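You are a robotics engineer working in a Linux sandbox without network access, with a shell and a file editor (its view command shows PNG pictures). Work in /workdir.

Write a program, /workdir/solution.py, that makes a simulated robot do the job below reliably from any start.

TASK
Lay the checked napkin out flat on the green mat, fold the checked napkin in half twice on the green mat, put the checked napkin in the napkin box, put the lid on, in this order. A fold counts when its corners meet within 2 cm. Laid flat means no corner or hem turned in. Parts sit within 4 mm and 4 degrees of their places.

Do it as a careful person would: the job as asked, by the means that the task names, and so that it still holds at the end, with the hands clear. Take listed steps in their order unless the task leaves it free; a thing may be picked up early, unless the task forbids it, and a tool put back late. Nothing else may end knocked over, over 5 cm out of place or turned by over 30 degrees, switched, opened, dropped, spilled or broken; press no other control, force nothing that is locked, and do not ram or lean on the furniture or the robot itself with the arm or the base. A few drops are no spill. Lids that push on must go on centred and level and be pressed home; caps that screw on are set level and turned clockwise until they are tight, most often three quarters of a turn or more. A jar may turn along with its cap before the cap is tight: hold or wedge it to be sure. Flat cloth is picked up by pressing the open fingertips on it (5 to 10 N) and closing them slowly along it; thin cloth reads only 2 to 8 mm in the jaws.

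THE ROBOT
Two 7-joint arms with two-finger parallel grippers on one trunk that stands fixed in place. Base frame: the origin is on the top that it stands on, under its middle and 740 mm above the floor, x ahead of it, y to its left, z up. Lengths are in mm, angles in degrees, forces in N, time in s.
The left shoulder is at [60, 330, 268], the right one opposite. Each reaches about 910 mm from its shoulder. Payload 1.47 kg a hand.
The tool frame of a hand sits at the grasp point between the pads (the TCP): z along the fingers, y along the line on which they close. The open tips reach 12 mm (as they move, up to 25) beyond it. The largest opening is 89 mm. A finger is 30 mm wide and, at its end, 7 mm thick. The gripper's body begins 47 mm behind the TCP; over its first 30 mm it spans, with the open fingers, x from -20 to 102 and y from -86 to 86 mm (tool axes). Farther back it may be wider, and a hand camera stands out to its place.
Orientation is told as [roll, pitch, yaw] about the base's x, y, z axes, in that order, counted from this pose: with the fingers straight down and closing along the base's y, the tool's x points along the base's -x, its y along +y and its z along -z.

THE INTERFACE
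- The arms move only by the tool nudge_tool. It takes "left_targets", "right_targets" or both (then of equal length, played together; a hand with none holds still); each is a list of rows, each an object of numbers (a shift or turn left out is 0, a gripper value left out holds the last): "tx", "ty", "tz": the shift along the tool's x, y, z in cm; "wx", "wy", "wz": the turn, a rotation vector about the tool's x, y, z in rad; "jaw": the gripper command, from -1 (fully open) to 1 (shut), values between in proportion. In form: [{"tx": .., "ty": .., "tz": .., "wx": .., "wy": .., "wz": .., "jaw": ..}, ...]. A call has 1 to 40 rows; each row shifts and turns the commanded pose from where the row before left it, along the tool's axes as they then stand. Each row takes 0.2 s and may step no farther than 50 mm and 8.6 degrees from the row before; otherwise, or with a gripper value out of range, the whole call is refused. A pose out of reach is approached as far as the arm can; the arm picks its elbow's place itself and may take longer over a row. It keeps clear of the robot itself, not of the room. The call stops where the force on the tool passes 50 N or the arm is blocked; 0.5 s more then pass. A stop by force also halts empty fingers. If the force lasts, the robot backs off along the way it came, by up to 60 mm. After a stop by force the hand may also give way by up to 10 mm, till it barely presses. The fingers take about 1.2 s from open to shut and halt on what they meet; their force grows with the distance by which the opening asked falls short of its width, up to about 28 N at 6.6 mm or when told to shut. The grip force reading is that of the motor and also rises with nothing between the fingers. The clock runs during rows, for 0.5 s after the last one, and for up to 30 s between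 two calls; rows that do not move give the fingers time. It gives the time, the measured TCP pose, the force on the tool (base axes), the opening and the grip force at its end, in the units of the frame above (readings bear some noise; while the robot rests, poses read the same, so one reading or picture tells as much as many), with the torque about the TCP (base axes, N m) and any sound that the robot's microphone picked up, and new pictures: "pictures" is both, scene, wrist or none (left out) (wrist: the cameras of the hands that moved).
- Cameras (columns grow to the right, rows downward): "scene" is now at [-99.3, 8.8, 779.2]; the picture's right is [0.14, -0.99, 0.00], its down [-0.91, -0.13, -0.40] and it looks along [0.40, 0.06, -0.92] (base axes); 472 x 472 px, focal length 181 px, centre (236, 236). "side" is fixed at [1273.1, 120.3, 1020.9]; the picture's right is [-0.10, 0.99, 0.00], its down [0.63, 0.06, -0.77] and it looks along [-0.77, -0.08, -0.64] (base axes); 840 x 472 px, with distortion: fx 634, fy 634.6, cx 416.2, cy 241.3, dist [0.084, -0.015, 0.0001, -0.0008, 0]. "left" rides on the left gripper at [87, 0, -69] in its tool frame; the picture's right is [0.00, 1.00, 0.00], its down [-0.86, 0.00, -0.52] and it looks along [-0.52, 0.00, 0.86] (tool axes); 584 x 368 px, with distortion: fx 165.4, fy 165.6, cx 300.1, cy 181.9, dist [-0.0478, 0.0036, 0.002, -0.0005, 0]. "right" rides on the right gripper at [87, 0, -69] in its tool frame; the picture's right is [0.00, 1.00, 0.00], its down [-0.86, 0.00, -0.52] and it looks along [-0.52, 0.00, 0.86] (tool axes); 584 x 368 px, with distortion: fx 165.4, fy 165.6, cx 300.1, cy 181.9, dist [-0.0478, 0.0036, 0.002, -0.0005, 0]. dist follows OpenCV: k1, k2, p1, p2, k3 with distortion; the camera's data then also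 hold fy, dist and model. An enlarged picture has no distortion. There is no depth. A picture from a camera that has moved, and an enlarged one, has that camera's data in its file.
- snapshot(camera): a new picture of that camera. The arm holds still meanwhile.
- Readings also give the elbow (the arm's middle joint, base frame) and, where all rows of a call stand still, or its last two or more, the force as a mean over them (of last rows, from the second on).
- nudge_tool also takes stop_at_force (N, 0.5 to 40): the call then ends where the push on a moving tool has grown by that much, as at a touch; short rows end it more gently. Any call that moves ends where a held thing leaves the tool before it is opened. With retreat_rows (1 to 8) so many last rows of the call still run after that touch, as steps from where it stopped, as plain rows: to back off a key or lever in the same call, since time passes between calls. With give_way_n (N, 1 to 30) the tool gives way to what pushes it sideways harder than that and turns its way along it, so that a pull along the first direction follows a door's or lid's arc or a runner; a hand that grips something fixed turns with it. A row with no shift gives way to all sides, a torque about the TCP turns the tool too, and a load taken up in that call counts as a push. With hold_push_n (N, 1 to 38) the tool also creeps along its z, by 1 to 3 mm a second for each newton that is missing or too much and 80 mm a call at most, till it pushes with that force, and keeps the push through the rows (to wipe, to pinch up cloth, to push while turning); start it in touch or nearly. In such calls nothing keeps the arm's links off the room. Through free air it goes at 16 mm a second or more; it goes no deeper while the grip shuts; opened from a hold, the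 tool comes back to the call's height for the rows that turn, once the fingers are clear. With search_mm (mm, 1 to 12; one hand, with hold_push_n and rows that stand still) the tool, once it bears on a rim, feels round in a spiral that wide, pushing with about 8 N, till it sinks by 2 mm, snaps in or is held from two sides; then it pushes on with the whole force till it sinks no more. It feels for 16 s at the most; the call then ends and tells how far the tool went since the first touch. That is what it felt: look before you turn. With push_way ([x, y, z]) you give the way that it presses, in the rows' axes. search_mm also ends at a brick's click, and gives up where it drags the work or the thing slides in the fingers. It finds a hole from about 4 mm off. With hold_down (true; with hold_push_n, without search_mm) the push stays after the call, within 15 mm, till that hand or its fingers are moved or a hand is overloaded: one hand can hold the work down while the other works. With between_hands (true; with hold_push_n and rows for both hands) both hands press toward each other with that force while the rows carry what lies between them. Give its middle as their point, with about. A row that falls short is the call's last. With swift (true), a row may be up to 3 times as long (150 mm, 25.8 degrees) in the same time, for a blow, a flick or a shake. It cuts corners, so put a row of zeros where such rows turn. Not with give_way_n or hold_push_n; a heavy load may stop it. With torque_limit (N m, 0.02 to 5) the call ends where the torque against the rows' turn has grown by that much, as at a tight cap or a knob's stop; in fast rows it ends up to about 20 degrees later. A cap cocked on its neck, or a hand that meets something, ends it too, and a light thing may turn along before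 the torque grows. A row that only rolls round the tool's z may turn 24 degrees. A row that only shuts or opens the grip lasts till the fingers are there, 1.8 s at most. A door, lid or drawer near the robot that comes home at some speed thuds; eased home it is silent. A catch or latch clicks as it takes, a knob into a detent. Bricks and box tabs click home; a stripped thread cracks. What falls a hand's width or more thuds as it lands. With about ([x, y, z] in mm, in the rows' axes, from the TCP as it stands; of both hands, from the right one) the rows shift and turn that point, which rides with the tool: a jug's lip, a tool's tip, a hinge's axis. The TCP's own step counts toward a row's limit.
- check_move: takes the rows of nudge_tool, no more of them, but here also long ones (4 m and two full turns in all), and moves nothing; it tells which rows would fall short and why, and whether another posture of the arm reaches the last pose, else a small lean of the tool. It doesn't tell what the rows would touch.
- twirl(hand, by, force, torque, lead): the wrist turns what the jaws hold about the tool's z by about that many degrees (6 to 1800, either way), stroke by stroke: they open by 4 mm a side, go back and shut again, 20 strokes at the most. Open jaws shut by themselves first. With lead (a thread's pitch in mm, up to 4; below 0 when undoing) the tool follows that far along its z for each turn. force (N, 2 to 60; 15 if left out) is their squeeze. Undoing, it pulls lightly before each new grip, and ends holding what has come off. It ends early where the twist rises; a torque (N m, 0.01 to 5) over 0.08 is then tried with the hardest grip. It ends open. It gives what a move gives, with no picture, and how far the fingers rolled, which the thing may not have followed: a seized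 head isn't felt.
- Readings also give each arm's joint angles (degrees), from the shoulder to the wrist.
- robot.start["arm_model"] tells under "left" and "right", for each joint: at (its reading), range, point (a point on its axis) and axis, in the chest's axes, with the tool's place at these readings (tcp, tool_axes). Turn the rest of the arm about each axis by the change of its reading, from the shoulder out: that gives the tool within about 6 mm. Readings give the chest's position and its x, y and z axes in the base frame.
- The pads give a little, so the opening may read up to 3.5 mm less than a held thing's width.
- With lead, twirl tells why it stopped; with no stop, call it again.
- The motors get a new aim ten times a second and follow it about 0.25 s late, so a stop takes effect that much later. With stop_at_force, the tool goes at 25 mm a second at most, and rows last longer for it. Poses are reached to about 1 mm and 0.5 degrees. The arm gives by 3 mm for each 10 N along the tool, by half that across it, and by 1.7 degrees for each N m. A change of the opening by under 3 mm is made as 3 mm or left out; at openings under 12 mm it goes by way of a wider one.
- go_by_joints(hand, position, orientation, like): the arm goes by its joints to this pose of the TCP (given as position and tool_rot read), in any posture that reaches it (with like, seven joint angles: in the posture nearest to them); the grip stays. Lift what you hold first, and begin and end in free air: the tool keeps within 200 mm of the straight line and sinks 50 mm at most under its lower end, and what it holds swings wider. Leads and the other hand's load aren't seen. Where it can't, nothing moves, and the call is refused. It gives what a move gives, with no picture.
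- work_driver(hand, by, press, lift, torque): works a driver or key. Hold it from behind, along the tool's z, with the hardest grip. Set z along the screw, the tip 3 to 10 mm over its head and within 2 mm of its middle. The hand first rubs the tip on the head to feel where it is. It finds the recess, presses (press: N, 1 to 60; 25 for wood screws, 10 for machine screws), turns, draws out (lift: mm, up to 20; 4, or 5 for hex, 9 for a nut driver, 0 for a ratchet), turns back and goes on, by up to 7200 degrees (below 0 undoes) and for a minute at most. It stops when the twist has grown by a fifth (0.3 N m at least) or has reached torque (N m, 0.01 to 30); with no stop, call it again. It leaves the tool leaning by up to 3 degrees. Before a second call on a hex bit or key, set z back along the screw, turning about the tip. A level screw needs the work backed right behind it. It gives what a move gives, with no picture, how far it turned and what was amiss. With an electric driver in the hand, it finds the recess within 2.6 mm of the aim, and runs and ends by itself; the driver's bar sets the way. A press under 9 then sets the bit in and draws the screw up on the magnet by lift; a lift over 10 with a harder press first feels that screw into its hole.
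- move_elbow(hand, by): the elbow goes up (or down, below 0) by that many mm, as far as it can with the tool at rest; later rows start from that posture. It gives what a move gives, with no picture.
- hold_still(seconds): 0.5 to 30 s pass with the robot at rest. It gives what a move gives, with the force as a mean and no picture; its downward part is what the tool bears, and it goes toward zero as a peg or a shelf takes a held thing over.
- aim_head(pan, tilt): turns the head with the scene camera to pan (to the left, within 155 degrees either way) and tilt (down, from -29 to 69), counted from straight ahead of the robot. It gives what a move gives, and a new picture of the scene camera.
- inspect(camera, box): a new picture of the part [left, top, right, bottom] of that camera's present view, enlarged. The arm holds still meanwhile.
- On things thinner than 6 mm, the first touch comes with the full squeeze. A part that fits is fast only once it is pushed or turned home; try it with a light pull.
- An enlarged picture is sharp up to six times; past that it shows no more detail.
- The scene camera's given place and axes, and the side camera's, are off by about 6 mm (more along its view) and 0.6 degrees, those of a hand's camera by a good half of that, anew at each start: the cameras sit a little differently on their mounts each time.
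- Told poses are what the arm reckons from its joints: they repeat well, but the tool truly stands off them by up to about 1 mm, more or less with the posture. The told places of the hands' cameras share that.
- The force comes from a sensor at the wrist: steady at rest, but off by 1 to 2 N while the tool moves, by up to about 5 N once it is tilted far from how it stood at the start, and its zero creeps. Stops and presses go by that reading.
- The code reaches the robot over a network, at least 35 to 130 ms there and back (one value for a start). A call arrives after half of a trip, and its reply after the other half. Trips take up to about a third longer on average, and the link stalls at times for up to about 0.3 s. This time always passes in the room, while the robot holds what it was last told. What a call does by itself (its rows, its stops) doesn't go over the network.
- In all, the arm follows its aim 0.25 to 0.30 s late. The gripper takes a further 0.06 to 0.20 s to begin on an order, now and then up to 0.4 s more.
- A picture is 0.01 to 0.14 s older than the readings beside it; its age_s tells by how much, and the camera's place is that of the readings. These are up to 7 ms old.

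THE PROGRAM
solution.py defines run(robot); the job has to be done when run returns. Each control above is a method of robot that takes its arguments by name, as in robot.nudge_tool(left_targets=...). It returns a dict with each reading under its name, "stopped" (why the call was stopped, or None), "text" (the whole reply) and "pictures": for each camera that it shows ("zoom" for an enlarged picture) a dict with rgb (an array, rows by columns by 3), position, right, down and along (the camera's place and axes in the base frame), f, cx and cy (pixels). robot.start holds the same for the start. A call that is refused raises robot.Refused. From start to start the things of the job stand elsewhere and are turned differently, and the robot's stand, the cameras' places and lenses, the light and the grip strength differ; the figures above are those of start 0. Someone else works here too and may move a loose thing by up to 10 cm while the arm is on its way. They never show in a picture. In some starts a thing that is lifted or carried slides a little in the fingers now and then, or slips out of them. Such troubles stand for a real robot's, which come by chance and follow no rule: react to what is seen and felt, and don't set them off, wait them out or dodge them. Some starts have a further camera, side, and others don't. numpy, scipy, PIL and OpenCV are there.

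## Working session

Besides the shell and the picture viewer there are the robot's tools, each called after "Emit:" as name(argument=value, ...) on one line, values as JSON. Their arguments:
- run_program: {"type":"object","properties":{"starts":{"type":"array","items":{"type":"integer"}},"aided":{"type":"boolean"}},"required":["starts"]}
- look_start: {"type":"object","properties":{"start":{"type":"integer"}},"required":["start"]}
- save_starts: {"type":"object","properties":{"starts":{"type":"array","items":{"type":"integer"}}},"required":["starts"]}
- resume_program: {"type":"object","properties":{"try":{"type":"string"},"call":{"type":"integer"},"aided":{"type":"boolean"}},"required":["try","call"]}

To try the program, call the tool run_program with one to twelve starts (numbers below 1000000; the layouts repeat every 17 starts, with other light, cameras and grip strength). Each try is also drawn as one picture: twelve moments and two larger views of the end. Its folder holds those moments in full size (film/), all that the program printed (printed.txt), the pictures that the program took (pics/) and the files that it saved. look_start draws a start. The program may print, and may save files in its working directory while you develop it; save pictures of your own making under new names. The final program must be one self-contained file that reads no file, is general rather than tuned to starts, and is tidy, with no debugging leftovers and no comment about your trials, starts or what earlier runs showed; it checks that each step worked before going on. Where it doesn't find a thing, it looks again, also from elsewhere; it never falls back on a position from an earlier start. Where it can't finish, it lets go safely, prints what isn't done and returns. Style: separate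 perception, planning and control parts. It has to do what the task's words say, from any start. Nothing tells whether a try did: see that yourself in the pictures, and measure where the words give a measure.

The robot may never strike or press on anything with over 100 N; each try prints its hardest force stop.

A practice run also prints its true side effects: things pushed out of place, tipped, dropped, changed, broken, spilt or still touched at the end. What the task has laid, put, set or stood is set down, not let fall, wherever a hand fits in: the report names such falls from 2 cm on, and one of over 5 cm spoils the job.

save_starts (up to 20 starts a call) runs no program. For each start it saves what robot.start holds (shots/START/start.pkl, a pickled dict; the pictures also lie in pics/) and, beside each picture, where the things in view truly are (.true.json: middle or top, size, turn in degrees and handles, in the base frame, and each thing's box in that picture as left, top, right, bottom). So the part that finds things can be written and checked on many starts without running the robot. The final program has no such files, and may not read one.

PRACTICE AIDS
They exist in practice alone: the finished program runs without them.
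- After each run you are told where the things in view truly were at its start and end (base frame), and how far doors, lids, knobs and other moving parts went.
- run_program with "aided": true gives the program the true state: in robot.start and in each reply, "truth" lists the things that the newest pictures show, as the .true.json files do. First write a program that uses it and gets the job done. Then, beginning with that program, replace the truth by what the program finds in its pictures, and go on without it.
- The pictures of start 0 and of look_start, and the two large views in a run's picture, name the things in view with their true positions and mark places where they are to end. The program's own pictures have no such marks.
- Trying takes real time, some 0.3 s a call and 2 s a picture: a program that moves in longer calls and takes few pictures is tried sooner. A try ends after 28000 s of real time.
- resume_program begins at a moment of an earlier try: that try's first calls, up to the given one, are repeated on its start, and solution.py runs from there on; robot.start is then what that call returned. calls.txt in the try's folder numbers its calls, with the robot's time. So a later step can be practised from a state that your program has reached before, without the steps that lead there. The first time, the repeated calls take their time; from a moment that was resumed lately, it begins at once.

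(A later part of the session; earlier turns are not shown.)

```bash
cd /workdir && wc -l src/*.py && cat src/e_job.py
```

```text
  108 src/a_base.py
  494 src/b_see.py
  677 src/c_plan.py
  241 src/d_control.py
  434 src/e_job.py
 1954 total


# ======================================================================================
# The job
# ======================================================================================

OWN_HAND = {'box': 'left', 'lid': 'right'}
STEPS = ('lay the napkin flat', 'fold it in half', 'fold it in half again', 'put it in the box', 'put the lid on')
HEAD_TURNS = ((0, 58), (25, 55), (-25, 55), (0, 40))


class Job:
    def __init__(self, robot):
        self.arms = Arms(robot)
        self.eyes = Eyes(self.arms)
        self.mat = None
        self.blocks = {}
        self.homes = {}
        self.clutter = []
        self.history = []
        self.done = 0

    # ----- looking --------------------------------------------------------------------

    def search(self, find):
        """What a finder makes of the head camera's pictures, tried with the head turned several ways."""
        self.arms.travel({})
        for pan, tilt in HEAD_TURNS:
            found = find(self.eyes.turn_head(pan, tilt))
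            if found is not None:
                return found
        found = find(self.view_from('right', survey_pose(np.array([420., -60.]))))
        if found is None:
            raise GiveUp('something that the job needs is not to be seen')
        return found

    def view_from(self, hand, pose):
        self.arms.travel({hand: pose})
        return self.eyes.snapshot(hand)

    def picture_of(self, block, hand, view):
        return self.eyes.close_up(hand, replace(block, side=block.side + 50).vertices(), view).picture

    def locate(self, name, hand, yaw=None):
        """Measures the box or the lid from straight above, following it if it has been moved."""
        for attempt in range(5):
            block = self.blocks[name]
            view = self.view_from(hand, hover_pose(hand, block.centre, 230, yaw))
            rough = find_blocks(view).get(name)
            fitted = rough and fit_block([self.picture_of(rough, hand, view)], rough, self.eyes.mounts[hand])
            if fitted:
                found = fitted[0]
            else:
                found = rough or self.search(lambda seen: find_blocks(seen).get(name))
            self.blocks[name] = replace(found, yaw=block.yaw + wrap(found.yaw - block.yaw, 90))
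            DEV.note('locate', name, bool(fitted), self.blocks[name])
            if fitted and length(found.centre - block.centre) < 40:
                return self.blocks[name]
        raise Setback(f'the {name} could not be measured')

    def calibrate(self, name):
        """Finds how a hand's camera sits on its mount, from views of a block at several turns and heights."""
        hand = OWN_HAND[name]
        for attempt in range(3):
            block = self.locate(name, hand)
            middle = easy_yaw(hand, block.centre)
            poses = [hover_pose(hand, block.centre + shift, z, middle + turn) for shift, z, turn in
                     (((50, 0), 340, 75), ((0, 0), 190, 75), ((0, 0), 190, -75), ((-40, 0), 340, -75))]
            pictures = [self.picture_of(block, hand, self.view_from(hand, pose)) for pose in poses]
            fitted = fit_block(pictures, replace(block, side=(BOX if name == 'box' else LID).side),
                               self.eyes.mounts[hand], calibrate=True, reaches=(12, 6, 3, 3))
            DEV.note('calibrate', name, fitted)
            if fitted and length(fitted[0].centre - block.centre) < 12:
                self.blocks[name], self.eyes.mounts[hand] = fitted
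                return

    def survey(self):
        """Looks at the napkin from above, once nothing else is in the way; beside the mat if it is not on it."""
        for shift in ((0, 0), (-30, -120), (-30, 100)):
            pose = survey_pose(work_centre(self.mat) + shift)
            view = self.view_from('right', pose)
            for name, block in intruders(find_blocks(view), self.blocks, self.mat).items():
                DEV.note('MOVED', name, block)
                self.blocks[name] = block
                self.park(name)
                view = self.view_from('right', pose)
            cloth = self.cloth_within('right', self.mat.low - 30, self.mat.high + 30, view)
            if cloth:
                return cloth
        box = self.blocks['box'].centre
        view = self.view_from('left', hover_pose('left', box - [60, 80], 370))
        cloth = self.cloth_within('left', np.array([150, box[1] - 330]), box + 250, view)
        if not cloth:
            raise GiveUp('the napkin is not to be seen')
        return cloth

    def cloth_within(self, hand, low, high, view=None, least=0.1):
        rim = at_height(list(itertools.product(*zip(low, high))), 0)
        cloth = find_cloth(self.eyes.close_up(hand, rim, view), self.mat, window=(low, high))
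        DEV.show(cloth) if cloth else None
        return cloth if cloth and cloth.share > least else None

    # ----- box and lid ----------------------------------------------------------------

    def take(self, name, hand, grip):
        opening = 26 if name == 'box' else 72
        self.arms.travel({hand: raised(grip)}, opening)
        self.arms.move([{hand: shifted(grip, z=32 if name == 'box' else 20)}])
        self.arms.move([{hand: grip}], step=5, stop_at_force=8)
        self.arms.wait([hand], opening=0)
        if not self.arms.holds(hand) or (self.arms.opening(hand) > 30) != (name == 'lid'):
            raise Setback(f'the grip on the {name} failed')

    def release(self, hand):
        self.arms.wait([hand], opening=min(self.arms.opening(hand) + 24, WIDE_OPEN), may_stop=True)
        self.arms.move([{hand: raised(self.arms.aim[hand])}], step=25, may_stop=True)

    def set_down(self, hand):
        """Lowers the box or the lid, if a hand still holds it, until it stands, and lets go."""
        self.arms.wait([hand], 3, may_stop=True)
        pose = self.arms.aim[hand]
        if self.arms.holds(hand) and self.arms.squeezes(hand):
            self.arms.move([{hand: pose_at(pose, 38, pose[3])}], step=3, may_stop=True, stop_at_force=3)
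        self.release(hand)

    def way_to(self, name, hand, goal, cloth=None, obstacles=()):
        """The poses of a hand that carries the box or the lid to a goal; None if there are none."""
        others = [block.corners() for other, block in self.blocks.items() if other != name]
        route = plan_route(self.blocks[name], goal, [*others, *self.clutter, *obstacles], self.mat)
        return route and plan_carry(name, self.blocks[name], route, hand, cloth)

    def carry(self, name, hand, goals, cloth=None, obstacles=()):
        """Brings the box or the lid, just clear of the table, to the first goal within reach, and sees it there."""
        goal = next((goal for goal in goals if self.way_to(name, hand, goal, cloth, obstacles)), None)
        if goal is None:
            raise Setback(f'there is no place for the {name}')
        for attempt in range(6):
            try:
                block = self.locate(name, hand)
                if length(block.centre - goal.centre) < 12 and abs(block.yaw - goal.yaw) < 5:
                    return
                poses = self.way_to(name, hand, goal, cloth, obstacles) or self.way_to(name, hand, goal, cloth)
                if not poses:
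                    raise GiveUp(f'there is no way to carry the {name}')
                self.take(name, hand, poses[0])
                self.homes.setdefault(name, block)
                try:
                    self.arms.move([{hand: shifted(pose, z=8)} for pose in poses], step=30)
                    self.arms.move([{hand: poses[-1]}], step=3, may_stop=True, stop_at_force=3)
                finally:
                    self.blocks[name] = carried(block, poses[0], self.arms.aim[hand])
                self.release(hand)
            except Setback as setback:
                DEV.note('SETBACK', setback)
                self.set_down(hand)
        raise GiveUp(f'the {name} could not be moved')

    def park(self, name, cloth=None):
        """Puts the box or the lid on a free place beside the work."""
        self.carry(name, OWN_HAND[name], parking_places(name, self.blocks[name], self.mat, self.clutter), cloth)

    def clear_mat(self):
        self.mat = self.search(find_mat)
        for name in OWN_HAND:
            self.blocks[name] = self.search(lambda view: find_blocks(view).get(name))
        for name in OWN_HAND:
            self.calibrate(name)
        overview = self.view_from('right', survey_pose(work_centre(self.mat)))
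        self.mat = find_mat(overview) or self.mat
        DEV.note('mat', self.mat)
        for name, hand in OWN_HAND.items():
            around = self.view_from(hand, hover_pose(hand, self.blocks[name].centre, 340))
            self.clutter += find_clutter(around, self.mat, self.blocks[name])
            DEV.note('clutter', [c.tolist() for c in self.clutter])
            self.park(name, find_cloth(overview, self.mat))

    # ----- laying flat ----------------------------------------------------------------

    def let_go(self):
        """Lowers whatever cloth the hands still hold onto the mat, opens them and lifts them clear."""
        arms, anyway = self.arms, dict(may_stop=True, guarded=False)
        holding = [hand for hand in HANDS if arms.opening(hand) < 12 and arms.holds(hand) and arms.aim[hand][2] > 45]
        empty = [hand for hand in HANDS if hand not in holding]
        if empty:
            arms.wait(empty, 2, max(30, *map(arms.opening, empty)), **anyway)
            arms.move([{hand: raised(arms.aim[hand]) for hand in empty}], **anyway)
        if holding:
            if empty:
                arms.move(plan_travel(arms.aim, {**arms.aim, empty[0]: REST[empty[0]]}), **anyway)
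            middle = np.mean([arms.aim[hand][:2] for hand in holding], 0)
            shift = np.clip(middle, work_centre(self.mat) - 70, work_centre(self.mat) + 70) - middle
            over = arms.stance(holding, shift)
            arms.move([over, {hand: pose_at(pose, TIP + 12, pose[3]) for hand, pose in over.items()}], step=25, **anyway)
            arms.wait(holding, 2, 30, **anyway)
            arms.move([{hand: raised(arms.aim[hand]) for hand in holding}], **anyway)

    def approach(self, lays, opening=None):
        """Brings the hands over the grasp of the first of the lays that the robot can carry out."""
        for lay in itertools.islice(lays, 12):
            start = lay.grasp.start
            try:
                self.arms.travel(lifted(start, FREE_HEIGHT - TIP), opening or PINCH_OPENINGS[lay.hold.kind])
            except Setback as setback:
                DEV.note('SETBACK approach', setback)
                continue
            if self.arms.reaches([start] + lay.lift() + lay.stances()):
                DEV.plan(lay)
                return lay
        raise Setback('the napkin is out of reach')

    def lay_out(self, lay):
        """Lifts the napkin by a hold, draws it taut between the hands and trails it out on the mat."""
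        arms, hands = self.arms, lay.grasp.yaws
        arms.pinch(lay.grasp.start, lay.hold.kind)
        arms.move(lay.lift())
        gap = arms.stretch(lay.hold.width - 2 * INSET + 14) if len(hands) == 2 else arms.wait(hands, 3)
        DEV.note('gap', lay.grasp.gap, '->', gap)
        arms.move(lay.stances(gap), step=32)
        if lay.hold.kind == 'hem':
            arms.let_fall_outward(hands, -lay.course)
        else:
            arms.move([arms.stance(hands)] * 3 + [arms.stance(hands, z=40)], PINCH_OPENINGS[lay.hold.kind], step=15)
        self.history.append(lay)

    def lay_flat(self):
        """Unfolds the napkin until it lies flat on the mat, and gives it as it then lies."""
        touches = setbacks = 0
        for attempt in range(30):
            try:
                cloth = self.survey()
                DEV.stage(self, 'unfold')
                if is_spread(cloth):
                    DEV.note('spread', unevenness(cloth))
                    for grasp in plan_ironing(cloth, self.history[-1] if self.history else None):
                        self.arms.iron(grasp)
                    cloth = self.survey()
                flaw = unevenness(cloth)
                if flaw <= max(touches - 2, 0) and self.mat.margin(outer_square(cloth)) > 0:
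                    return cloth
                touches += flaw < 30
                holds = unfolding_holds(cloth, self.blocks, self.history)
                self.lay_out(self.approach(plan_unfolding(holds[setbacks % len(holds):], self.mat)))
                setbacks = 0
            except Setback as setback:
                DEV.note('SETBACK', setback)
                setbacks += 1
                self.let_go()
        raise GiveUp('the napkin would not lie flat')

    # ----- folding --------------------------------------------------------------------

    def hang_and_lay(self, lay):
        """Lifts the napkin until both halves hang, trails it onto the mat and looks at it."""
        self.arms.move(lay.lift(), step=25)
        self.arms.wait(HANDS, 3)
        DEV.corners(self, lay, 'hang')
        self.arms.move(lay.stances(), step=24)
        DEV.corners(self, lay, 'landed')
        self.arms.let_fall_outward(HANDS, -lay.course)
        return self.survey()

    def fold_once(self, cloth):
        """Gives the folded napkin and the way from its hems to its crease."""
        lay = self.approach(first_folds(cloth, self.mat, self.blocks))
        DEV.corners(self, lay, 'before')
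        self.arms.pinch(lay.grasp.start, 'middle')
        DEV.corners(self, lay, 'pinched')
        cloth = self.hang_and_lay(lay)
        DEV.corners(self, lay, 'end')
        DEV.stage(self, 'folded once', lay.course)
        if not is_folded(cloth, 1):
            raise Setback('the first fold is askew')
        return cloth, lay.course

    def raise_ridge(self, grasp):
        """Takes the folded napkin across its middle, with both layers at the hems.

        At the crease a pinch will do, since the layers are tied there. Once that end is lifted a little,
        both layers arch up between the wide open fingers at the hems, which then sweep them together.
        """
        arms, (leader, at_crease), (follower, at_hems) = self.arms, *grasp.start.items()
        arms.bear_on({follower: at_hems}, GATHER)
        arms.pinch({leader: at_crease}, 'middle')
        arms.move([{leader: shifted(at_crease, 4 * unit(at_crease[:2] - at_hems[:2]), 28)}], step=10, may_stop=True)
        DEV.shot(arms, follower, 'open')
        arms.sweep([follower], GATHER)
        DEV.shot(arms, follower, 'swept')
        DEV.rel(grasp, 'swept')
        arms.move([lifted(grasp.start, 45)], step=12, may_stop=True)
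        if not all(map(arms.holds, HANDS)):
            raise Setback('the fingers are empty')

    def fold_again(self, cloth, toward_crease):
        lay = self.approach(second_folds(cloth, toward_crease, self.mat, self.blocks))
        DEV.corners(self, lay, 'before')
        self.raise_ridge(lay.grasp)
        DEV.corners(self, lay, 'pinched')
        cloth = self.hang_and_lay(lay)
        DEV.corners(self, lay, 'end')
        DEV.stage(self, 'folded twice', lay.course)
        if not is_folded(cloth, 2):
            raise Setback('the second fold is askew')
        return cloth, lay.course

    # ----- packing --------------------------------------------------------------------

    def reach_for_crease(self, cloth, toward_crease):
        """Sets the box ahead of the crease and brings a hand over that; gives the grasp and the way into the box."""
        for attempt in range(3):
            places = packing_places(crease_hold(cloth, toward_crease), self.blocks['box'])
            self.carry('box', 'left', places, cloth, [outer_square(cloth)])
            cloth = self.survey()
            hold, box = crease_hold(cloth, toward_crease), self.blocks['box']
            if length(packing_places(hold, box)[0].centre - box.centre) > 18:
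                continue
            for grasp in packing_grasps(hold, box):
                self.arms.travel(lifted(grasp.start, 130), BITE + 10)
                seen = find_blocks(self.eyes.snapshot(*grasp.yaws)).get('box')
                DEV.note('box seen', seen, box)
                if seen and length(seen.centre - box.centre) > 20 and attempt < 2:
                    break
                path = packing_path(grasp, box)
                if self.arms.reaches([grasp.start] + path[:-2]):
                    return grasp, path
        raise Setback('the napkin cannot be drawn into the box')

    def pack(self, cloth, toward_crease):
        """Draws the folded napkin by its crease into the box."""
        grasp, path = self.reach_for_crease(cloth, toward_crease)
        DEV.corners(self, DEV.lay(grasp), 'before')
        self.arms.scoop(grasp)
        DEV.shot(self.arms, *grasp.yaws, 'scooped', (150, 70, 450, 290))
        self.arms.move(path, step=14, may_stop=True)
        DEV.shot(self.arms, *grasp.yaws, 'dragged', (110, 50, 490, 310))
        self.arms.wait(grasp.yaws, 3, 22, may_stop=True)
        self.arms.move([self.arms.stance(grasp.yaws, 18 * grasp.hold.inward, 70)], step=15, may_stop=True)
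        box = self.locate('box', 'left')
        view = self.view_from('right', survey_pose(np.maximum(box.centre, [260, -np.inf]), 300))
        view = self.eyes.close_up('right', replace(box, side=box.side + 50).vertices(), view)
        cloth = find_packed_cloth(view, box)
        DEV.stage(self, 'packed')
        DEV.show(cloth) if cloth else None
        DEV.corners(self, DEV.lay(grasp), 'end')
        if not (cloth and rim_is_clear(view, box) and is_folded(cloth, 2)):
            raise Setback('the napkin does not lie folded in the box')

    def fold_and_pack(self):
        for attempt in range(4):
            try:
                if self.done == 3:
                    self.park('box')
                self.done = 0
                cloth = self.lay_flat()
                self.done, self.history = 1, []
                cloth, toward_crease = self.fold_once(cloth)
                self.done = 2
                cloth, toward_crease = self.fold_again(cloth, toward_crease)
                self.done = 3
                self.pack(cloth, toward_crease)
                self.done = 4
                return
            except Setback as setback:
                DEV.note('SETBACK round', setback)
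                self.let_go()
        raise GiveUp('the napkin would not stay as it was laid')

    # ----- closing the box ------------------------------------------------------------

    def lid_in_hand(self, hand, lid, grip):
        """Measures where the lid hangs in the fingers."""
        pose = self.arms.measured(hand)
        rise = pose[2] - grip[2]
        expected = replace(carried(lid, grip, pose), foot=rise, top=LID.top + rise)
        fitted = fit_block([self.eyes.snapshot(hand).picture], expected, self.eyes.mounts[hand], reaches=(14, 6, 3))
        DEV.note('in hand', expected.centre, expected.yaw, fitted and (fitted[0].centre, fitted[0].yaw))
        return fitted[0] if fitted else expected

    def put_lid_on(self, hand):
        """Tells whether the lid went home; if it did not, it is put back on the table."""
        arms, box, lid = self.arms, self.locate('box', hand), self.locate('lid', hand)
        plan = plan_capping(lid, box, hand)
        if plan is None:
            raise Setback('the lid is out of reach')
        grip, seat = plan
        self.take('lid', hand, grip)
        route = [{hand: shifted(riding_pose(grip, lid, place), z=z)} for place, z in plan_lid_route(lid, seat, box, self.clutter, self.mat)]
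        try:
            arms.move(route + route[-1:], step=25)
        finally:
            self.blocks['lid'] = carried(lid, grip, arms.aim[hand])
        over = riding_pose(arms.measured(hand), self.lid_in_hand(hand, lid, grip), seat)
        arms.move([{hand: over}])
        arms.move([{hand: pose_at(over, grip[2] + 15, over[3])}], step=3, may_stop=True, stop_at_force=6)
        for force in (8, 18):
            arms.wait([hand], 5, hold_push_n=force)
            DEV.note('skirt', arms.measured(hand)[2] - grip[2])
        seated = arms.measured(hand)[2] - grip[2] < 25
        if not seated:
            arms.move([{hand: over}] + route[::-1], step=25)
            arms.move([{hand: grip}], step=3, may_stop=True, stop_at_force=3)
            self.blocks['lid'] = lid
        self.release(hand)
        return seated

    def close_box(self):
        """Brings the box back to where it stood and puts the lid on, handing the lid over if need be."""
        self.carry('box', 'left', [self.homes.get('box', self.blocks['box'])])
        DEV.stage(self, 'box home')
        for attempt in range(7):
            hand = next((h for h in HANDS[::-1] if plan_capping(self.blocks['lid'], self.blocks['box'], h)), None)
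            try:
                if hand is None:
                    self.carry('lid', 'right', relay_places(self.blocks['lid'], self.blocks['box'], self.mat))
                elif self.put_lid_on(hand):
                    self.done = 5
                    return
            except Setback as setback:
                DEV.note('SETBACK lid', setback)
                self.set_down(hand or 'right')
        raise GiveUp('the lid would not go on')


def run(robot):
    job = Job(robot)
    try:
        job.clear_mat()
        job.fold_and_pack()
        job.close_box()
        job.arms.travel({})
    except (Setback, GiveUp) as reason:
        DEV.note('TROUBLE', reason)
        job.let_go()
        if job.done < len(STEPS):
            print(f'Not done: {", ".join(STEPS[job.done:])}; {reason}.')
```

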